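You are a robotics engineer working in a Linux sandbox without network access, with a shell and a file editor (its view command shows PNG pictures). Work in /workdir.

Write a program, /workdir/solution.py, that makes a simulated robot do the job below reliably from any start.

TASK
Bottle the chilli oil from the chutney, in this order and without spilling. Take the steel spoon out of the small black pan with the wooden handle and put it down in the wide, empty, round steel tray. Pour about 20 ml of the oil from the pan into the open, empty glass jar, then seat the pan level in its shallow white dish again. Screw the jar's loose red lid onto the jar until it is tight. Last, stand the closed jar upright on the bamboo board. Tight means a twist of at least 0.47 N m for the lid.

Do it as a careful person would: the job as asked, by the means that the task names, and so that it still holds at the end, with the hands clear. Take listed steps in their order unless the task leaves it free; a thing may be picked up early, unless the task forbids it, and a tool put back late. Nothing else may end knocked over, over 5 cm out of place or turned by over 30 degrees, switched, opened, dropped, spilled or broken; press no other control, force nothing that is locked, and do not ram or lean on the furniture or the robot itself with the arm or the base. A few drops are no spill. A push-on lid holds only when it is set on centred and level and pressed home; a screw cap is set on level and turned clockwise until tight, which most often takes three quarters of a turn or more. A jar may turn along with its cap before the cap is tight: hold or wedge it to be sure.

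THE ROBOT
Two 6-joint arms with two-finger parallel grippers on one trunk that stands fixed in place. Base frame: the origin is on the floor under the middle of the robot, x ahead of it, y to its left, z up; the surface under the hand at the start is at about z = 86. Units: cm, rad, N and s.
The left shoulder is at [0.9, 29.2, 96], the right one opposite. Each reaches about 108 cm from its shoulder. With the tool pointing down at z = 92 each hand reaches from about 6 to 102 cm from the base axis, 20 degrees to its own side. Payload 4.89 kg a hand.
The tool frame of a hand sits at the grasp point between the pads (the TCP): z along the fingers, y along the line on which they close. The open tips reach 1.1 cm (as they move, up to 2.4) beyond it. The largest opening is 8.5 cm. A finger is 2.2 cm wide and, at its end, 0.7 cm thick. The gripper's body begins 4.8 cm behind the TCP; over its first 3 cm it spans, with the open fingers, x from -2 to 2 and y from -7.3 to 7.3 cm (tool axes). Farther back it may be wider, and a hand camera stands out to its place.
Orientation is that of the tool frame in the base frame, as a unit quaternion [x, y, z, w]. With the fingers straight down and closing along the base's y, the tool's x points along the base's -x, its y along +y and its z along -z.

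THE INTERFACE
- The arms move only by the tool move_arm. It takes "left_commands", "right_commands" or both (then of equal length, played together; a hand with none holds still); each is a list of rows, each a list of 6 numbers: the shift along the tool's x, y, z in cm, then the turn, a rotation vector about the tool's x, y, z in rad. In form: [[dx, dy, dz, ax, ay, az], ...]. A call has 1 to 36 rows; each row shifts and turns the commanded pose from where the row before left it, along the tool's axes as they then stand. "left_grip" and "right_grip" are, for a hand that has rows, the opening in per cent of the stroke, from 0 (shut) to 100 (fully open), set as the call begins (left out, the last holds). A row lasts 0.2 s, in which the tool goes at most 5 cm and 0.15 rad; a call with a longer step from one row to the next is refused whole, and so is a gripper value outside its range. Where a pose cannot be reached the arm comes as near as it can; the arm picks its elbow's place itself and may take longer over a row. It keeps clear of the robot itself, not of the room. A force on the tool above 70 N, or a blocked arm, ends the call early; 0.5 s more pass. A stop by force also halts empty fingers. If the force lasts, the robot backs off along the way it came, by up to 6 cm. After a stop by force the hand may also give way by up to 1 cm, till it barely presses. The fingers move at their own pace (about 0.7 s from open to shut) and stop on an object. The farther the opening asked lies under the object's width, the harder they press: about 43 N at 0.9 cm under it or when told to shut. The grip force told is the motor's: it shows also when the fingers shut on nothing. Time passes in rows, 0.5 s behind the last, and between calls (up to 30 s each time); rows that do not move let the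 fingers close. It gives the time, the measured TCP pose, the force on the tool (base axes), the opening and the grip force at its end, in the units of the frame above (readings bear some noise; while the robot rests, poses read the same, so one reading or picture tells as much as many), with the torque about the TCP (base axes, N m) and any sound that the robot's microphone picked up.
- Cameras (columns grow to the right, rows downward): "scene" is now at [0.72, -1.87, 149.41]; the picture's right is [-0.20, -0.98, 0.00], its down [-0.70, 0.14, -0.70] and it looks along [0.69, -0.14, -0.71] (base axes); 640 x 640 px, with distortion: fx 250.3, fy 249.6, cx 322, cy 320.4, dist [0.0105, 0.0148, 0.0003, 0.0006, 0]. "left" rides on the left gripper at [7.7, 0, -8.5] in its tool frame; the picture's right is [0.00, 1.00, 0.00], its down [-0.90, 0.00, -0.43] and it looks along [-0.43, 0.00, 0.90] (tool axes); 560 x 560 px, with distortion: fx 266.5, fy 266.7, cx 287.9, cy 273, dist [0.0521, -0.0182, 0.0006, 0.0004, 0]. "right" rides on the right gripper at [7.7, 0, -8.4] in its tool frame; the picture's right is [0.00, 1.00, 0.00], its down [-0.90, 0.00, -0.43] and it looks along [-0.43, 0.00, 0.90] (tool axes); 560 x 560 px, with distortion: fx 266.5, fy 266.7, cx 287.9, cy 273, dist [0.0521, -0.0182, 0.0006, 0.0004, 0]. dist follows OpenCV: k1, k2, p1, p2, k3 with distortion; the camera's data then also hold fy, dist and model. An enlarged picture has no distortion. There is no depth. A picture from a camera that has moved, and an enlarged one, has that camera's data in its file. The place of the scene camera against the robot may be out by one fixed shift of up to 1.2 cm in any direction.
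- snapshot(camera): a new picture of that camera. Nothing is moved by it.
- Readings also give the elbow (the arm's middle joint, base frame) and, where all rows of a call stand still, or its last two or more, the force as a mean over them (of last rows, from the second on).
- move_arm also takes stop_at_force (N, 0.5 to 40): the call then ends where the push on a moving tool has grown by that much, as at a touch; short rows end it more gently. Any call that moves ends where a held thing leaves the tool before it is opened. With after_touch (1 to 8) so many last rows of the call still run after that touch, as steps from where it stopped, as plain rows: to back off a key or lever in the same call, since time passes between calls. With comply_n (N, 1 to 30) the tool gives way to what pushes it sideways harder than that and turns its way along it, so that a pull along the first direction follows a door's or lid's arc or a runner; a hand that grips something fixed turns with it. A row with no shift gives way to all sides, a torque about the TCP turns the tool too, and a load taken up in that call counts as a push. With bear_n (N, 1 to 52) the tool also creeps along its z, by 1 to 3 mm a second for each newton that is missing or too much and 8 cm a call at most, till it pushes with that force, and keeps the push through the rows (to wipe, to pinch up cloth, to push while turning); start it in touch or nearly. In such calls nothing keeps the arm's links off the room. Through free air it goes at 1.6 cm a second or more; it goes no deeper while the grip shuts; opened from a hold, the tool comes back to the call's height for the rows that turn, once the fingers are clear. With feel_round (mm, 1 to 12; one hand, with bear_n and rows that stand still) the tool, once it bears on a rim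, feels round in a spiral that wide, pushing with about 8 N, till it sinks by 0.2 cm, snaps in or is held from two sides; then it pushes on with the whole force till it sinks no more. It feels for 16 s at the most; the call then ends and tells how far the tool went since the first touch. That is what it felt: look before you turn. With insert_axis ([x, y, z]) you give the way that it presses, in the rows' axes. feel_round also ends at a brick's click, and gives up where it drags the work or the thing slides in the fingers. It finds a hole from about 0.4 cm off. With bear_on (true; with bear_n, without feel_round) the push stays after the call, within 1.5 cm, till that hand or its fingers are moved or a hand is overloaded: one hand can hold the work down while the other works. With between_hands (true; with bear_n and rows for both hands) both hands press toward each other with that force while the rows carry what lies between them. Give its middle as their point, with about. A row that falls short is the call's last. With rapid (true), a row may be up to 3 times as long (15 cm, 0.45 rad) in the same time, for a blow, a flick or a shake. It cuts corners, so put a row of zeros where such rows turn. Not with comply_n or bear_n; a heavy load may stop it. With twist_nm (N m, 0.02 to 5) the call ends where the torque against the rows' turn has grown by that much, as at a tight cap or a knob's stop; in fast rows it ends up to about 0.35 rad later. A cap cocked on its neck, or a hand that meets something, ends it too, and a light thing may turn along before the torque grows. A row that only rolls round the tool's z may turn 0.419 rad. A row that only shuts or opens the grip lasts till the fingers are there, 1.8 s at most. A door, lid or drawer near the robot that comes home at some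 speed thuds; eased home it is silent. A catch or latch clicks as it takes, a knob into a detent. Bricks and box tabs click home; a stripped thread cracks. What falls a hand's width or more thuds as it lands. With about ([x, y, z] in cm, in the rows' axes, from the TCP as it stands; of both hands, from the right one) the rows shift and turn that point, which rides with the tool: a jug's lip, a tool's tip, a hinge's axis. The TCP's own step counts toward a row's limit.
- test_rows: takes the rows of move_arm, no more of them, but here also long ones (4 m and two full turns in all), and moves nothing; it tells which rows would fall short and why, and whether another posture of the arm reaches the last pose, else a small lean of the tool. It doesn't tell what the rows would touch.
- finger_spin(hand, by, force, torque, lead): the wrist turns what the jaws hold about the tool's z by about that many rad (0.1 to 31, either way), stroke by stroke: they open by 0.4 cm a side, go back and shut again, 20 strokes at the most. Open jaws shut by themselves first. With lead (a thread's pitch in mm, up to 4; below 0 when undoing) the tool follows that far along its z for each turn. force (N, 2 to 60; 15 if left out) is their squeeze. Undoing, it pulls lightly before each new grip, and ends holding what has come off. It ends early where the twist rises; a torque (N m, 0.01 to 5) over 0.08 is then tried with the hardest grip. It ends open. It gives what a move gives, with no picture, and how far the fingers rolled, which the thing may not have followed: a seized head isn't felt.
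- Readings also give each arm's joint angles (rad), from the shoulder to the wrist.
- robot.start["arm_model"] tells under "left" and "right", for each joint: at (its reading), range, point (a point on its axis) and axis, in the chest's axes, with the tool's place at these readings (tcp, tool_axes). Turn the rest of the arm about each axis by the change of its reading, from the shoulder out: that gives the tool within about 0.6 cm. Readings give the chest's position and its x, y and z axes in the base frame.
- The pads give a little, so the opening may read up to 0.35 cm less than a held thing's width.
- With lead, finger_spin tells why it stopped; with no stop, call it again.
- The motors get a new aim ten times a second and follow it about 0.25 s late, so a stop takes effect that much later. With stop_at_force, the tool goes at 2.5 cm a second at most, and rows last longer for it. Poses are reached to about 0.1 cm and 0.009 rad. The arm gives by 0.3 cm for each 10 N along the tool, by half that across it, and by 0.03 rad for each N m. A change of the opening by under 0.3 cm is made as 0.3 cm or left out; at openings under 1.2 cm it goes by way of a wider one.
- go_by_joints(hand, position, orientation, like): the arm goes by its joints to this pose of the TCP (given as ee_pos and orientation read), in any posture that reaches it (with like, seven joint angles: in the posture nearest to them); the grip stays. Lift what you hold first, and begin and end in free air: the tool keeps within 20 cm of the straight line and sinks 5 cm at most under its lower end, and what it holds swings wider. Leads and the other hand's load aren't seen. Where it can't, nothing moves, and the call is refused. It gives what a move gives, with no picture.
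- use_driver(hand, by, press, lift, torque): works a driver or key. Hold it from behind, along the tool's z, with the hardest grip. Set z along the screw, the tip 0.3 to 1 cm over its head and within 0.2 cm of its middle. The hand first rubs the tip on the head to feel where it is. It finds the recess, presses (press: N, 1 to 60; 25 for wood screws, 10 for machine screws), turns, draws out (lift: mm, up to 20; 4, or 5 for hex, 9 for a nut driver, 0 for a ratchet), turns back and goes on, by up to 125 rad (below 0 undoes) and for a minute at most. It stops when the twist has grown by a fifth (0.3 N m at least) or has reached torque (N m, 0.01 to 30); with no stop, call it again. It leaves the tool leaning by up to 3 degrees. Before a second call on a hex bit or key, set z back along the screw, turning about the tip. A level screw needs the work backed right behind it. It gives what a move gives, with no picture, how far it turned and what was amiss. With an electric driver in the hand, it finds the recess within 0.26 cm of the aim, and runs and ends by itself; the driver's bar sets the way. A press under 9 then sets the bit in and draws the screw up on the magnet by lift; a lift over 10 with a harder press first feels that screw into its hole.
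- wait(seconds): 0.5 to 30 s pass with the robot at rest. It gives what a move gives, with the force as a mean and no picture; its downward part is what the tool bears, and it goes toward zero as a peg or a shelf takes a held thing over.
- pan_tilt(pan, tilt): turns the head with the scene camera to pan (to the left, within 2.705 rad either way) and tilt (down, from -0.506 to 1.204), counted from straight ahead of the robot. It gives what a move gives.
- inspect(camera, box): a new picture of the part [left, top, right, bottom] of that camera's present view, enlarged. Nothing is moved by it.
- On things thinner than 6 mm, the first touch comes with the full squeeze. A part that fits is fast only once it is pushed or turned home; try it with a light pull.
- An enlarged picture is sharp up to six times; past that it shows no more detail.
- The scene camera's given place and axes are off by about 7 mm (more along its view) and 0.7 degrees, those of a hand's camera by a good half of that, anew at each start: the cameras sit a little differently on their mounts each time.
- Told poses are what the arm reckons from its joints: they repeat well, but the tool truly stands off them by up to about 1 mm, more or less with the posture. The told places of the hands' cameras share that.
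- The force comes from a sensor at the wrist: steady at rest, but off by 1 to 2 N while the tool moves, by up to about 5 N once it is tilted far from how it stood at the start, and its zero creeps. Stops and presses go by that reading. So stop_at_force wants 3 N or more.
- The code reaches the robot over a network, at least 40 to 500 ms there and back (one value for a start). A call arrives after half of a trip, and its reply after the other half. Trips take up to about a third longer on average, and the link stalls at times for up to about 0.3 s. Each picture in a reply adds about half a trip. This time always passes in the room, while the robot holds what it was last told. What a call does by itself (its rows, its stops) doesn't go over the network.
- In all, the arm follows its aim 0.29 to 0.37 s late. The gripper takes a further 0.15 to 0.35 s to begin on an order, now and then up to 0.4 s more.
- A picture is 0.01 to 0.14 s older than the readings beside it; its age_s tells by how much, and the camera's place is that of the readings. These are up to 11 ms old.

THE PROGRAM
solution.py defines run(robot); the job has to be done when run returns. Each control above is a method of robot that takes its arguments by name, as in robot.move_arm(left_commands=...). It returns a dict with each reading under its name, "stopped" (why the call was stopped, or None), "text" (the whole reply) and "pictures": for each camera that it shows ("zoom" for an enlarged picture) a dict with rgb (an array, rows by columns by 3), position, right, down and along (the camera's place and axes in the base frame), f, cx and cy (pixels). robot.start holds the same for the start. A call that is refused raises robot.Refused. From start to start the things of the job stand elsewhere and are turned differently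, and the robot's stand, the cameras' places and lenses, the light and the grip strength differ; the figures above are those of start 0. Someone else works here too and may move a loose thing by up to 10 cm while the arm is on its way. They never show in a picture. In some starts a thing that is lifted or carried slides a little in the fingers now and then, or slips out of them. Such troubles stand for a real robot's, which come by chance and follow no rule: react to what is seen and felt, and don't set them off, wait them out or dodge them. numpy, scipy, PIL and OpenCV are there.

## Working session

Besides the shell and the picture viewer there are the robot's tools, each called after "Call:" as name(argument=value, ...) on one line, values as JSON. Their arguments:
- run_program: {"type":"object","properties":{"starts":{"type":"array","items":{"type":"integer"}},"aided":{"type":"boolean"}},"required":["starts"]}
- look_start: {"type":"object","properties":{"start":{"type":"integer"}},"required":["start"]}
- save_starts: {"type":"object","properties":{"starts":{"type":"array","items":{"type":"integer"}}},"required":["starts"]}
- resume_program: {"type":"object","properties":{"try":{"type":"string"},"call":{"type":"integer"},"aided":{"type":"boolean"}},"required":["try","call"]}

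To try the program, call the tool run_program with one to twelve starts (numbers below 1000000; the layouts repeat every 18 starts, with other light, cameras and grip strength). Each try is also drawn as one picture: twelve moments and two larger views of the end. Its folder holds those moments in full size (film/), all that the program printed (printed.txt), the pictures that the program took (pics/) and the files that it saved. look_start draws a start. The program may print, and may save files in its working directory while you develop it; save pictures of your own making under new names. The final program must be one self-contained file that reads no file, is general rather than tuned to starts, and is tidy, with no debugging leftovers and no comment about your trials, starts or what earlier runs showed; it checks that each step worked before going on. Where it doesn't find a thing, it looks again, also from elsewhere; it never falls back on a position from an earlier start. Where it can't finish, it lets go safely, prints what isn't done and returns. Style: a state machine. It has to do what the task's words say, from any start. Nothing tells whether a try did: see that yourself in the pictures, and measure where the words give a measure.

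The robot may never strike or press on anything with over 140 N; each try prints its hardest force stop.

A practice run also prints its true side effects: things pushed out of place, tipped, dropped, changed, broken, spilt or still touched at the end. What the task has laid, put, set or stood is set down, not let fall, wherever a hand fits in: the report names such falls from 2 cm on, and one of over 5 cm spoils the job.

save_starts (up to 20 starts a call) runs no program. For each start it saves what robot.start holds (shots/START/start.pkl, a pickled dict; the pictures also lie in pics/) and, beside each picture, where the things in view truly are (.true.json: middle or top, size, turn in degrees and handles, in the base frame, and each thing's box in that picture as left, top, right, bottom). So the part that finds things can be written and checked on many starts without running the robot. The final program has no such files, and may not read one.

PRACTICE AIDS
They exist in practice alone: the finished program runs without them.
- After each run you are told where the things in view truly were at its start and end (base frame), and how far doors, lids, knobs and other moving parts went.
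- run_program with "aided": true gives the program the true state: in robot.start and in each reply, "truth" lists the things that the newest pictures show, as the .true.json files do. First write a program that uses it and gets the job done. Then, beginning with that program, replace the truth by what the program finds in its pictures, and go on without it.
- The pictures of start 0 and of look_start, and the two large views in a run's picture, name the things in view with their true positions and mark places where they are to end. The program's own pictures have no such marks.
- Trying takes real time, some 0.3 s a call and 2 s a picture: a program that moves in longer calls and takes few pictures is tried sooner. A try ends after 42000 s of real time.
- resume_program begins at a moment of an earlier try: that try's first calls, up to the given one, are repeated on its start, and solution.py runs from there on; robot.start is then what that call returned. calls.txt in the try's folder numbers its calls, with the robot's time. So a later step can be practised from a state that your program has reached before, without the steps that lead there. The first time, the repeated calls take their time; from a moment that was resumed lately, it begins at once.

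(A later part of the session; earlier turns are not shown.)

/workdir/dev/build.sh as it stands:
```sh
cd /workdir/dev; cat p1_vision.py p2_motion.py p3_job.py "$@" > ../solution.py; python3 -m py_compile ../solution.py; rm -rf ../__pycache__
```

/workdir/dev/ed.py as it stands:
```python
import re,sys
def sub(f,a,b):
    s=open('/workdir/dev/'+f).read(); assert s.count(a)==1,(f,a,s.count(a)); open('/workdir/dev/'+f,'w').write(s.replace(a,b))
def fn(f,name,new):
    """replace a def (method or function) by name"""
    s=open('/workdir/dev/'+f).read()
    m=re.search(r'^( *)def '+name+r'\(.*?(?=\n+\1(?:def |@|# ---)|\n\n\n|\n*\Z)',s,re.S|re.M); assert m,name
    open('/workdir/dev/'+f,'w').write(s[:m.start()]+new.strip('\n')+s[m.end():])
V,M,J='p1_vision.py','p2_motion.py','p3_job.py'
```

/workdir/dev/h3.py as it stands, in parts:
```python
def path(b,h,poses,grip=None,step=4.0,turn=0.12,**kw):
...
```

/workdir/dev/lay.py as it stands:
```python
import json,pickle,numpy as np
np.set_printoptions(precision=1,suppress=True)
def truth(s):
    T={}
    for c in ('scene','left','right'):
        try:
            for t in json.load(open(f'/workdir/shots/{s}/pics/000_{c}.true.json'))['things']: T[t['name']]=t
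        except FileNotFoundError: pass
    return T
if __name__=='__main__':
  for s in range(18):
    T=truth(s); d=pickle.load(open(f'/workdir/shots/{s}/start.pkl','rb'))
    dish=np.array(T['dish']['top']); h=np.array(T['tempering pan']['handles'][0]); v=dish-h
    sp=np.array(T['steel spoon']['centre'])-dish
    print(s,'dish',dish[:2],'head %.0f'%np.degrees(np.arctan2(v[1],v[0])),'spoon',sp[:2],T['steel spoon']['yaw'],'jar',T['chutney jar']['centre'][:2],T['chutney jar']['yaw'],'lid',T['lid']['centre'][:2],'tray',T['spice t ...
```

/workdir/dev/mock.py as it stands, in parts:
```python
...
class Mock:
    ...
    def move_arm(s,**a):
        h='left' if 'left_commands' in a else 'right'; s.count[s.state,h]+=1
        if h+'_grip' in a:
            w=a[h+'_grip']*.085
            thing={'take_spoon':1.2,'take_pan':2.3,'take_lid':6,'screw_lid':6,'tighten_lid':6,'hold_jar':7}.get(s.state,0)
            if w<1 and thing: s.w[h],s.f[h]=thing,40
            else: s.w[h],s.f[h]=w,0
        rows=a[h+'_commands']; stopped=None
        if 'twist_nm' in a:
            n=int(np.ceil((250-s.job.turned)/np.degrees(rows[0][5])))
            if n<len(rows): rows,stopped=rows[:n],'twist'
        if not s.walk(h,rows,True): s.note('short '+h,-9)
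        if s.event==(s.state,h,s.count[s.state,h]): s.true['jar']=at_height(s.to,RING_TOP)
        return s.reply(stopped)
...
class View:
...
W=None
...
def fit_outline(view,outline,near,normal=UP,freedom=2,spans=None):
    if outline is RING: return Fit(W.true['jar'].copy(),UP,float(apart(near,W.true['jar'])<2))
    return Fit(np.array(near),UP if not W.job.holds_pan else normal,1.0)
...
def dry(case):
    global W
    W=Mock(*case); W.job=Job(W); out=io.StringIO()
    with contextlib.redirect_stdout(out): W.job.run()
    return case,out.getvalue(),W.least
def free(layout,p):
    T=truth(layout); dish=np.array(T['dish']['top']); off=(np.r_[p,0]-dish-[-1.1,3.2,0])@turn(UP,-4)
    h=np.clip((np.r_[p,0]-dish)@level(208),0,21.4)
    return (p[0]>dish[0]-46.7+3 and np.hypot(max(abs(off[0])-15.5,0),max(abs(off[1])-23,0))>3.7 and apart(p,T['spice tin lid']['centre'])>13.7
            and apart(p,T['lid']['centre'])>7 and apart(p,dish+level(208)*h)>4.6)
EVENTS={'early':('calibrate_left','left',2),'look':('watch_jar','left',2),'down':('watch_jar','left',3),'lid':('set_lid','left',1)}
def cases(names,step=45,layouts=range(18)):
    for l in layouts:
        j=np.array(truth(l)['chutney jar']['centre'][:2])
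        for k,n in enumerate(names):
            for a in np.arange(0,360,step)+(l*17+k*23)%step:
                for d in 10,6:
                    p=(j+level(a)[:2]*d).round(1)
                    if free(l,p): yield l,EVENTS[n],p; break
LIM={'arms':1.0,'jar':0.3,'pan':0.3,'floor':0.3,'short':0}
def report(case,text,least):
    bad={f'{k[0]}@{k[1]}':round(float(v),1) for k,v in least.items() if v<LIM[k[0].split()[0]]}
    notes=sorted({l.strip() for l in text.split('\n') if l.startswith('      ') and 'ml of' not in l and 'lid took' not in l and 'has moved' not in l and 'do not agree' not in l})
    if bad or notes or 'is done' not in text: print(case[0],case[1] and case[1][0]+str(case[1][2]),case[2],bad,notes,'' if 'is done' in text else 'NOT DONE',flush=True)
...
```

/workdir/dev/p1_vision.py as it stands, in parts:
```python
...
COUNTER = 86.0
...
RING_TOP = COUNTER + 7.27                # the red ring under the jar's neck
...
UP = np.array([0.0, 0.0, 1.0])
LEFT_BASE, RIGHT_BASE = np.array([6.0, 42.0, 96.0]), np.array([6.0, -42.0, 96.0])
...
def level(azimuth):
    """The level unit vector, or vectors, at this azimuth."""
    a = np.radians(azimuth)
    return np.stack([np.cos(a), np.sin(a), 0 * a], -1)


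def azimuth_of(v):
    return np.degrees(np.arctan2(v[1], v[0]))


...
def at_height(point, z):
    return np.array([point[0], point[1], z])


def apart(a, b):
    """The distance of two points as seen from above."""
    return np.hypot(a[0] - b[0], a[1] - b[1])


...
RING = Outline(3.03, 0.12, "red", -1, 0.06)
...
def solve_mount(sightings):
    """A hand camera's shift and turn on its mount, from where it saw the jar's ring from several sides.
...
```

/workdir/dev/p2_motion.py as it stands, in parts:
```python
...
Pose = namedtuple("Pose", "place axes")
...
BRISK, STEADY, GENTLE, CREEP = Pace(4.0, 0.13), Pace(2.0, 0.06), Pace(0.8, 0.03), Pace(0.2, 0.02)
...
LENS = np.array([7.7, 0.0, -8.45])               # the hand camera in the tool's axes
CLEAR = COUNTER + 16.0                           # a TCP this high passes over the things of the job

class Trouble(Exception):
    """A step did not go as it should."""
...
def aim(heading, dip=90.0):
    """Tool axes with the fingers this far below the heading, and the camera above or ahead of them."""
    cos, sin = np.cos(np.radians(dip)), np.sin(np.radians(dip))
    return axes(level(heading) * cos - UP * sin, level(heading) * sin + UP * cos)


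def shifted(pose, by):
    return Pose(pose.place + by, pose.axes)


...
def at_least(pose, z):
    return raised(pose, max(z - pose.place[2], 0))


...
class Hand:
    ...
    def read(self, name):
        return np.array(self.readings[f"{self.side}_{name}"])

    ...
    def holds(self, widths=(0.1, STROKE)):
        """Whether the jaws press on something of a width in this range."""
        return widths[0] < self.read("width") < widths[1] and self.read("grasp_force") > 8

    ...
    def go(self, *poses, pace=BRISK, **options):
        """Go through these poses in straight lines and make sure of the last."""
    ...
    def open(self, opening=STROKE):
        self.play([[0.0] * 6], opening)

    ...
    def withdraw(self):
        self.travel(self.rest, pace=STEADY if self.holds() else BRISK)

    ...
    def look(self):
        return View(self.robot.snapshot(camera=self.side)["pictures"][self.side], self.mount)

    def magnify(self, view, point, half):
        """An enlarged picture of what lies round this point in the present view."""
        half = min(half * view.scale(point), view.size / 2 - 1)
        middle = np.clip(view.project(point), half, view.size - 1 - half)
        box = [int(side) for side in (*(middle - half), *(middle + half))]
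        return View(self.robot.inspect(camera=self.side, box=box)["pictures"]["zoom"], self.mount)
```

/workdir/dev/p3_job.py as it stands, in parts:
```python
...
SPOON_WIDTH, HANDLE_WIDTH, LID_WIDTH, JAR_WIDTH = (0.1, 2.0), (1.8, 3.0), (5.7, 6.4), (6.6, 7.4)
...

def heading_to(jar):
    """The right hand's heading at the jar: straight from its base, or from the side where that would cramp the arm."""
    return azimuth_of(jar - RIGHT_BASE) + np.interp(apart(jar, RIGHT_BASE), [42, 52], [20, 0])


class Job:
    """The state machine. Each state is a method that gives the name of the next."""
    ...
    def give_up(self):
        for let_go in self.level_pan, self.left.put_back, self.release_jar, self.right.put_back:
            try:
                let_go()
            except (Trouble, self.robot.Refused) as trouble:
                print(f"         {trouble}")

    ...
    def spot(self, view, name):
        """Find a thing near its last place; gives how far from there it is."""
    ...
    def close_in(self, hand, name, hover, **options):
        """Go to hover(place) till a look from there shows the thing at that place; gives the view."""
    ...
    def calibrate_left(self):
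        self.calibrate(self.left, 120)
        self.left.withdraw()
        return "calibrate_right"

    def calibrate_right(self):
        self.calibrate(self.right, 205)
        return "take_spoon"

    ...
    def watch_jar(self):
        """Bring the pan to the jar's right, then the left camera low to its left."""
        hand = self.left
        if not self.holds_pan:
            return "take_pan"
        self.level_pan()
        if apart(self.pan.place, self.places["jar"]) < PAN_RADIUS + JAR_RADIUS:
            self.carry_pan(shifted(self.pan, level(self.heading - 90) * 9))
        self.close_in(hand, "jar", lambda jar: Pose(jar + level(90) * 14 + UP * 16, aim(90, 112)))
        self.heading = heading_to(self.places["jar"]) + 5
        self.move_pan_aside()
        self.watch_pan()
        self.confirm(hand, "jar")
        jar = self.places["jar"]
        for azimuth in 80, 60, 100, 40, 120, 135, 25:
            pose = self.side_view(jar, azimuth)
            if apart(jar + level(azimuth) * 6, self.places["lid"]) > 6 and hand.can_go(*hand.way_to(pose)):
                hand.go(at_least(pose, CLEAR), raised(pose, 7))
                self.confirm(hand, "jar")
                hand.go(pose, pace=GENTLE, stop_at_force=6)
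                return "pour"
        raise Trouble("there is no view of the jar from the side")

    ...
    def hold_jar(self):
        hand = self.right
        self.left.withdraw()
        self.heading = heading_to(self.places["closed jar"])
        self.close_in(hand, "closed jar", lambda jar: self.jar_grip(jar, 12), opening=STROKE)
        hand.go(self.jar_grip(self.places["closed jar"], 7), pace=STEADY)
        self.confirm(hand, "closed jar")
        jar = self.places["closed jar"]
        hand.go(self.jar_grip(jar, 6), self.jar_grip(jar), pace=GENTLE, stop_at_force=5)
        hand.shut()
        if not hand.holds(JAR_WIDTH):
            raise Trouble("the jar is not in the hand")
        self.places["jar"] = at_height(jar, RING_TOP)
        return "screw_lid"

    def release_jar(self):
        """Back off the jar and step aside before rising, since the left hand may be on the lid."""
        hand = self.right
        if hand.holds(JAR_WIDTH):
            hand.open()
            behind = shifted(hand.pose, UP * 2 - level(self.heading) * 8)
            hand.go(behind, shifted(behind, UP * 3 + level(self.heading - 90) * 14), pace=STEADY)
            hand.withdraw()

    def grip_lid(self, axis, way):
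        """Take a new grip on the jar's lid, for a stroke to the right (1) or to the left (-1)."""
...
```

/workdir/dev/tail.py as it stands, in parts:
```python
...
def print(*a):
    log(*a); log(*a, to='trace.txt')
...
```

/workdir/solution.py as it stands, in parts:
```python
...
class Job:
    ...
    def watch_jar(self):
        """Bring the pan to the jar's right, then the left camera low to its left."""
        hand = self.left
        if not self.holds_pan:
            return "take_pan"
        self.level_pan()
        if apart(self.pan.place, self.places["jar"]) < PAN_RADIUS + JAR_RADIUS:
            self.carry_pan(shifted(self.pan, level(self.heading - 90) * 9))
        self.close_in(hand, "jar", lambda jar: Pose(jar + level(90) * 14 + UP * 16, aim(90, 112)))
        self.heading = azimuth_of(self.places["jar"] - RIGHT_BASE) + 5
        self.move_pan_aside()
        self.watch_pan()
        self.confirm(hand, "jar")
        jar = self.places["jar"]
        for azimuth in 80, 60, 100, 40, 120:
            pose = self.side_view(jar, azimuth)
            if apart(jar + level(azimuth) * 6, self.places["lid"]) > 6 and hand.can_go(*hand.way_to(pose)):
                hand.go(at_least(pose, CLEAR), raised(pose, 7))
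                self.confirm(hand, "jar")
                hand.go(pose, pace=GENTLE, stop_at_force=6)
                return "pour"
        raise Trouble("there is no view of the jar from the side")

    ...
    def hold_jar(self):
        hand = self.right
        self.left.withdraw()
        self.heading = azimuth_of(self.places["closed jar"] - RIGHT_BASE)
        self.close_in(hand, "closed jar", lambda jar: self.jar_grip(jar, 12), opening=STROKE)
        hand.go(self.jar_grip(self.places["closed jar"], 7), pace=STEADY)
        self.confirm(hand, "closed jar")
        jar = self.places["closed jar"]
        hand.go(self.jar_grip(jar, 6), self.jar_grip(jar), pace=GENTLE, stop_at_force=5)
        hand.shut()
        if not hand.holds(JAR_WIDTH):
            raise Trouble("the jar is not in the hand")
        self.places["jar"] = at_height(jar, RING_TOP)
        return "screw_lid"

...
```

```bash
cd /workdir/dev; cat > /tmp/e.py <<'E'
exec(open('/workdir/dev/ed.py').read())
fn(J,'calibrate','''
    def calibrate(self, hand, base, middle):
        """Learn how the camera sits on its mount by circling over the jar, or as near as the arm reaches."""
        def over(jar, azimuth, height):
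            nearer = level(azimuth_of(base - jar)) * max(apart(jar, base) - REACH, 0)
            return Pose(jar + nearer + UP * height, aim(azimuth))

        self.close_in(hand, "jar", lambda jar: over(jar, middle, 20))
        sightings = []
        for azimuth, height in (middle, 20), (middle - 90, 9), (middle, 9), (middle + 90, 9):
            hand.go(over(self.places["jar"], azimuth, height))
            view = hand.look()
            self.spot(view, "jar")
            close = hand.magnify(view, self.places["jar"], 5.0)
            sightings.append((View(close.picture), fit_outline(close, RING, self.places["jar"], freedom=3).centre))
        hand.go(over(self.places["jar"], middle, 15))
        mount, misfit = solve_mount(sightings)
        if misfit > 0.25:
            raise Trouble("the views of the jar do not agree")
        hand.mount = mount
''')
sub(J,"self.calibrate(self.left, 120)","self.calibrate(self.left, LEFT_BASE, 120)")
sub(J,"self.calibrate(self.right, 205)","self.calibrate(self.right, RIGHT_BASE, 205)")
sub(M,"CLEAR = COUNTER + 16.0 ","REACH = 79.0                                     # of a hand that points down from well above the jar\nCLEAR = COUNTER + 16.0 ")
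E
python3 /tmp/e.py && cat > /tmp/a.py <<'E'
import sys; sys.path.insert(0,'/workdir/dev'); sys.argv=['x']
import mock,time,numpy as np
mock.report(*mock.dry((6,mock.EVENTS['early'],np.array([66.7,15.7]))))
mock.oil_in_jar=lambda *a: max(0,(mock.W.job.tilt-52)*1.3)
for l,p in (8,(39.6,-13.4)),(13,(38.1,-11.1)),(13,(36,-7.8)),(16,(34,-4)),(16,(39.6,-1.5)),(7,(34.1,3)):
    row=[]
    for D in -25,-15,-5,0,10,20,30,40,50:
        mock.heading_to=lambda jar: mock.azimuth_of(jar-mock.RIGHT_BASE)+D
        c,t,least=mock.dry((l,mock.EVENTS['early'],np.array(p)))
        row.append((D,[k[1] for k in least if 'short' in k[0]] or ('ok' if 'is done' in t else 'X'),round(float(min(v for k,v in least.items() if k[0]=='arms' and k[1] in('pour','watch_jar','seat_pan'))),1) if 'watch_jar' in t else 0))
    print(p,round(mock.apart(p,mock.RIGHT_BASE)),row)
E
python3 /tmp/a.py
```

```text
6 calibrate_left2 [66.7 15.7] {'pan right@stand_jar': -1.0} [] 
(39.6, -13.4) 44 [(-25, ['watch_jar'], 8.4), (-15, ['watch_jar'], 12.1), (-5, ['stand_jar'], 7.7), (0, ['pour'], 4.8), (10, ['pour'], 3.7), (20, ['pour'], 2.9), (30, ['watch_jar'], 12.1), (40, ['watch_jar'], 12.1), (50, ['watch_jar'], 12.1)]
(38.1, -11.1) 45 [(-25, ['watch_jar'], 15.3), (-15, ['pour'], 11.4), (-5, ['stand_jar'], 7.5), (0, ['stand_jar'], 7.3), (10, ['pour'], 3.3), (20, ['pour'], 2.5), (30, ['watch_jar'], 14.9), (40, ['watch_jar'], 14.3), (50, ['watch_jar'], 12.0)]
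(36, -7.8) 45 [(-25, ['watch_jar'], 20.3), (-15, ['stand_jar'], 7.8), (-5, 'ok', 7.3), (0, 'ok', 6.9), (10, ['pour'], 2.6), (20, 'ok', 5.3), (30, ['watch_jar'], 14.2), (40, ['watch_jar'], 12.9), (50, ['watch_jar'], 11.3)]
(34, -4) 47 [(-25, ['stand_jar'], 8.0), (-15, 'ok', 7.5), (-5, 'ok', 6.9), (0, 'ok', 6.4), (10, 'ok', 5.6), (20, 'ok', 4.9), (30, ['watch_jar'], 12.5), (40, ['watch_jar'], 12.2), (50, ['watch_jar'], 10.7)]
(39.6, -1.5) 53 [(-25, 'ok', 8.1), (-15, 'ok', 7.7), (-5, 'ok', 7.2), (0, 'ok', 6.7), (10, 'ok', 5.9), (20, 'ok', 5.2), (30, 'ok', 4.6), (40, ['watch_jar'], 11.4), (50, ['watch_jar'], 10.2)]
(34.1, 3) 53 [(-25, 'ok', 7.8), (-15, 'ok', 7.4), (-5, 'ok', 6.5), (0, 'ok', 6.0), (10, 'ok', 5.4), (20, 'ok', 4.7), (30, 'ok', 3.9), (40, ['watch_jar'], 10.4), (50, ['watch_jar'], 9.7)]
```

```bash
cd /workdir/dev; cat > /tmp/e.py <<'E'
exec(open('/workdir/dev/ed.py').read())
fn(J,'release_jar','''
    def release_jar(self):
        """Back well off the jar before rising, since the left hand may be on the lid."""
        hand = self.right
        if hand.holds(JAR_WIDTH):
            hand.open()
            behind = shifted(hand.pose, UP * 2 - level(self.heading) * 7)
            hand.go(behind, at_least(shifted(behind, level(self.heading - 120) * 5), CLEAR), pace=STEADY)
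            hand.withdraw()
''')
sub(J,'''self.heading = heading_to(self.places["jar"]) + 5''','''self.heading = azimuth_of(self.places["jar"] - RIGHT_BASE)''')
sub(J,'''self.heading = heading_to(self.places["closed jar"])''','''self.heading = azimuth_of(self.places["closed jar"] - RIGHT_BASE)''')
sub(J,'''

def heading_to(jar):
    """The right hand's heading at the jar: straight from its base, or from the side where that would cramp the arm."""
    return azimuth_of(jar - RIGHT_BASE) + np.interp(apart(jar, RIGHT_BASE), [42, 52], [20, 0])
''','')
E
python3 /tmp/e.py && python3 mock.py plain && python3 mock.py early,look,down,lid | grep -v "watch_jar3 .* {'jar left@watch_jar': [-0-9.]*} \[\]" | cut -c1-420
```

```text
18 cases 12 s; arms: {'survey': 14.6, 'calibrate_left': 11.4, 'calibrate_right': 10.9, 'take_spoon': 11.8, 'lay_spoon': 47.9, 'turn_wrist': 47.8, 'take_pan': 40.4, 'watch_jar': 8.7, 'pour': 6.4, 'seat_pan': 7.2, 'check_pan': 40.4, 'choose_stand': 45.2, 'take_lid': 45.2, 'set_lid': 22.8, 'check_lid': 21.5, 'hold_jar': 22.3, 'screw_lid': 1.5, 'tighten_lid': 1.6, 'stand_jar': 1.8, 'check_jar': 40.3}
8 calibrate_left2 [58.7 -9.1] {'jar right@take_pan': 0.2, 'jar right@seat_pan': 0.2} [] 
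8 watch_jar2 [ 39.6 -13.4] {'short right@stand_jar': -9.0} ['the right hand fell short'] 
8 watch_jar3 [58.7 -9. ] {'jar right@seat_pan': 0.2} [] 
8 set_lid1 [ 39.6 -13.5] {'short right@stand_jar': -9.0} ['the right hand fell short'] 
10 calibrate_left2 [ 59.1 -11.1] {'jar right@take_pan': 0.2, 'jar right@seat_pan': 0.2} [] 
13 calibrate_left2 [ 38.1 -11.1] {'short right@stand_jar': -9.0} ['the right hand fell short'] 
13 watch_jar2 [ 41.2 -13.5] {'short right@stand_jar': -9.0} ['the right hand fell short'] 
13 watch_jar3 [ 38.2 -11.2] {'short right@stand_jar': -9.0} ['the right hand fell short'] 
13 set_lid1 [36.2 -7.9] {'short right@stand_jar': -9.0} ['the right hand fell short'] 
13 set_lid1 [ 41.4 -13.6] {'short right@stand_jar': -9.0} ['the right hand fell short'] 
17 watch_jar3 [ 59.3 -11.7] {'jar right@seat_pan': 0.3} [] 
453 cases 300 s; arms: {'survey': 14.6, 'calibrate_left': 4.9, 'calibrate_right': 2.3, 'take_spoon': 2.9, 'lay_spoon': 47.9, 'turn_wrist': 47.8, 'take_pan': 40.4, 'watch_jar': 3.1, 'pour': 4.0, 'seat_pan': 3.3, 'check_pan': 40.4, 'choose_stand': 45.2, 'take_lid': 45.0, 'set_lid': 13.8, 'check_lid': 12.3, 'hold_jar': 14.4, 'screw_lid': 1.5, 'tighten_lid': 1.6, 'stand_jar': 1.8, 'check_jar': 36.5}
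```

```bash
cd /workdir/dev; cat > /tmp/e.py <<'E'
exec(open('/workdir/dev/ed.py').read())
sub(J,"level(self.heading - 120) * 5","level(self.heading - 90) * 5")
sub('mock.py',"        if s.event==(s.state,h,s.count[s.state,h]): s.true['jar']=at_height(s.to,RING_TOP)",
"        if s.event==(s.state,h,s.count[s.state,h]): n={'lay_spoon':'tray','take_lid':'lid'}.get(s.state,'jar'); s.true[n]=at_height(s.to,s.true[n][2])")
sub('mock.py',"'lid':('set_lid','left',1)}","'lid':('set_lid','left',1),'T':('lay_spoon','right',1),'L':('take_lid','left',1)}")
sub('mock.py',"""        j=np.array(truth(l)['chutney jar']['centre'][:2])
        for k,n in enumerate(names):
""","""        for k,n in enumerate(names):
            name={'T':'spice tin lid','L':'lid'}.get(n,'chutney jar'); j=np.array(truth(l)[name]['centre'][:2])
""")
sub('mock.py',"if free(l,p): yield","if free(l,p,name): yield")
sub('mock.py',"def free(layout,p):","def free(layout,p,name):\n    SZ={'spice tin lid':10,'lid':3.1,'chutney jar':3.6}; r=SZ[name]")
sub('mock.py',"""    return (p[0]>dish[0]-46.7+3 and np.hypot(max(abs(off[0])-15.5,0),max(abs(off[1])-23,0))>3.7 and apart(p,T['spice tin lid']['centre'])>13.7
            and apart(p,T['lid']['centre'])>7 and apart(p,dish+level(208)*h)>4.6)""",
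"""    return (p[0]>dish[0]-46.7+min(r,6)-.6 and np.hypot(max(abs(off[0])-15.5,0),max(abs(off[1])-23,0))>r+.1
            and all(apart(p,T[n]['centre'])>r+SZ[n]+.2 for n in SZ if n!=name) and apart(p,dish+level(208)*h)>4.6)""")
E
python3 /tmp/e.py && python3 mock.py T,L,lid,look | cut -c1-420
```

```text
490 cases 326 s; arms: {'survey': 14.6, 'calibrate_left': 11.4, 'calibrate_right': 10.9, 'take_spoon': 11.8, 'lay_spoon': 42.3, 'turn_wrist': 42.2, 'take_pan': 40.4, 'watch_jar': 5.0, 'pour': 4.6, 'seat_pan': 5.0, 'check_pan': 40.4, 'choose_stand': 45.2, 'take_lid': 35.5, 'set_lid': 13.9, 'check_lid': 12.4, 'hold_jar': 14.4, 'screw_lid': 1.5, 'tighten_lid': 1.6, 'stand_jar': 1.5, 'check_jar': 40.2}
```

```bash
cd /workdir/dev; sh build.sh; diff solution_035.py ../solution.py; cd ..; python3 -c "import ast;ast.parse(open('solution.py').read());print('ok')"; awk 'length>120' solution.py | wc -l; md5sum solution.py
```

```text
411a412
> REACH = 79.0                                     # of a hand that points down from well above the jar
734,736c735,741
<     def calibrate(self, hand, middle):
<         """Learn how the camera sits on its mount by circling the jar."""
<         self.close_in(hand, "jar", lambda jar: Pose(jar + UP * 20, aim(middle)))
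---
>     def calibrate(self, hand, base, middle):
>         """Learn how the camera sits on its mount by circling over the jar, or as near as the arm reaches."""
>         def over(jar, azimuth, height):
>             nearer = level(azimuth_of(base - jar)) * max(apart(jar, base) - REACH, 0)
>             return Pose(jar + nearer + UP * height, aim(azimuth))
> 
>         self.close_in(hand, "jar", lambda jar: over(jar, middle, 20))
739c744
<             hand.go(Pose(self.places["jar"] + UP * height, aim(azimuth)))
---
>             hand.go(over(self.places["jar"], azimuth, height))
744c749
<         hand.go(Pose(self.places["jar"] + UP * 15, aim(middle)))
---
>         hand.go(over(self.places["jar"], middle, 15))
751c756
<         self.calibrate(self.left, 120)
---
>         self.calibrate(self.left, LEFT_BASE, 120)
756c761
<         self.calibrate(self.right, 205)
---
>         self.calibrate(self.right, RIGHT_BASE, 205)
867c872
<         hand.rest = FROM_FRONT
---
>         hand.rest = shifted(FROM_FRONT, level(-90) * 10)
935c940,946
<         self.move_pan(self.places["jar"] + level(self.heading - 90) * PAN_ASIDE)
---
>         """Hold the pan to the jar's right, higher than the jar."""
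>         over_jar = self.tipped(0)
>         aside = at_height(self.places["jar"] + level(self.heading - 90) * PAN_ASIDE, over_jar.place[2])
>         self.level_pan()
>         if self.pan.place[2] < aside[2] - 1.5:
>             self.move_pan(aside)
>         self.carry_pan(Pose(aside, over_jar.axes))
973c984
<         self.heading = azimuth_of(self.places["jar"] - RIGHT_BASE) + 5
---
>         self.heading = azimuth_of(self.places["jar"] - RIGHT_BASE)
978c989
<         for azimuth in 80, 60, 100, 40, 120:
---
>         for azimuth in 80, 60, 100, 40, 120, 135, 25:
1018,1019c1029
<         over_jar = self.tipped(0)
<         self.carry_pan(at_least(self.pan, over_jar.place[2]), over_jar)
---
>         self.carry_pan(self.tipped(0))
1204,1207c1214,1220
<         if self.right.holds(JAR_WIDTH):
<             self.right.open()
<             self.right.go(shifted(self.right.pose, UP * 2 - level(self.heading) * 8), pace=STEADY)
<             self.right.withdraw()
---
>         """Back well off the jar before rising, since the left hand may be on the lid."""
>         hand = self.right
>         if hand.holds(JAR_WIDTH):
>             hand.open()
>             behind = shifted(hand.pose, UP * 2 - level(self.heading) * 7)
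>             hand.go(behind, at_least(shifted(behind, level(self.heading - 90) * 5), CLEAR), pace=STEADY)
>             hand.withdraw()
ok
0
f8fcddd1806db2052883df94d1af379b  solution.py
```

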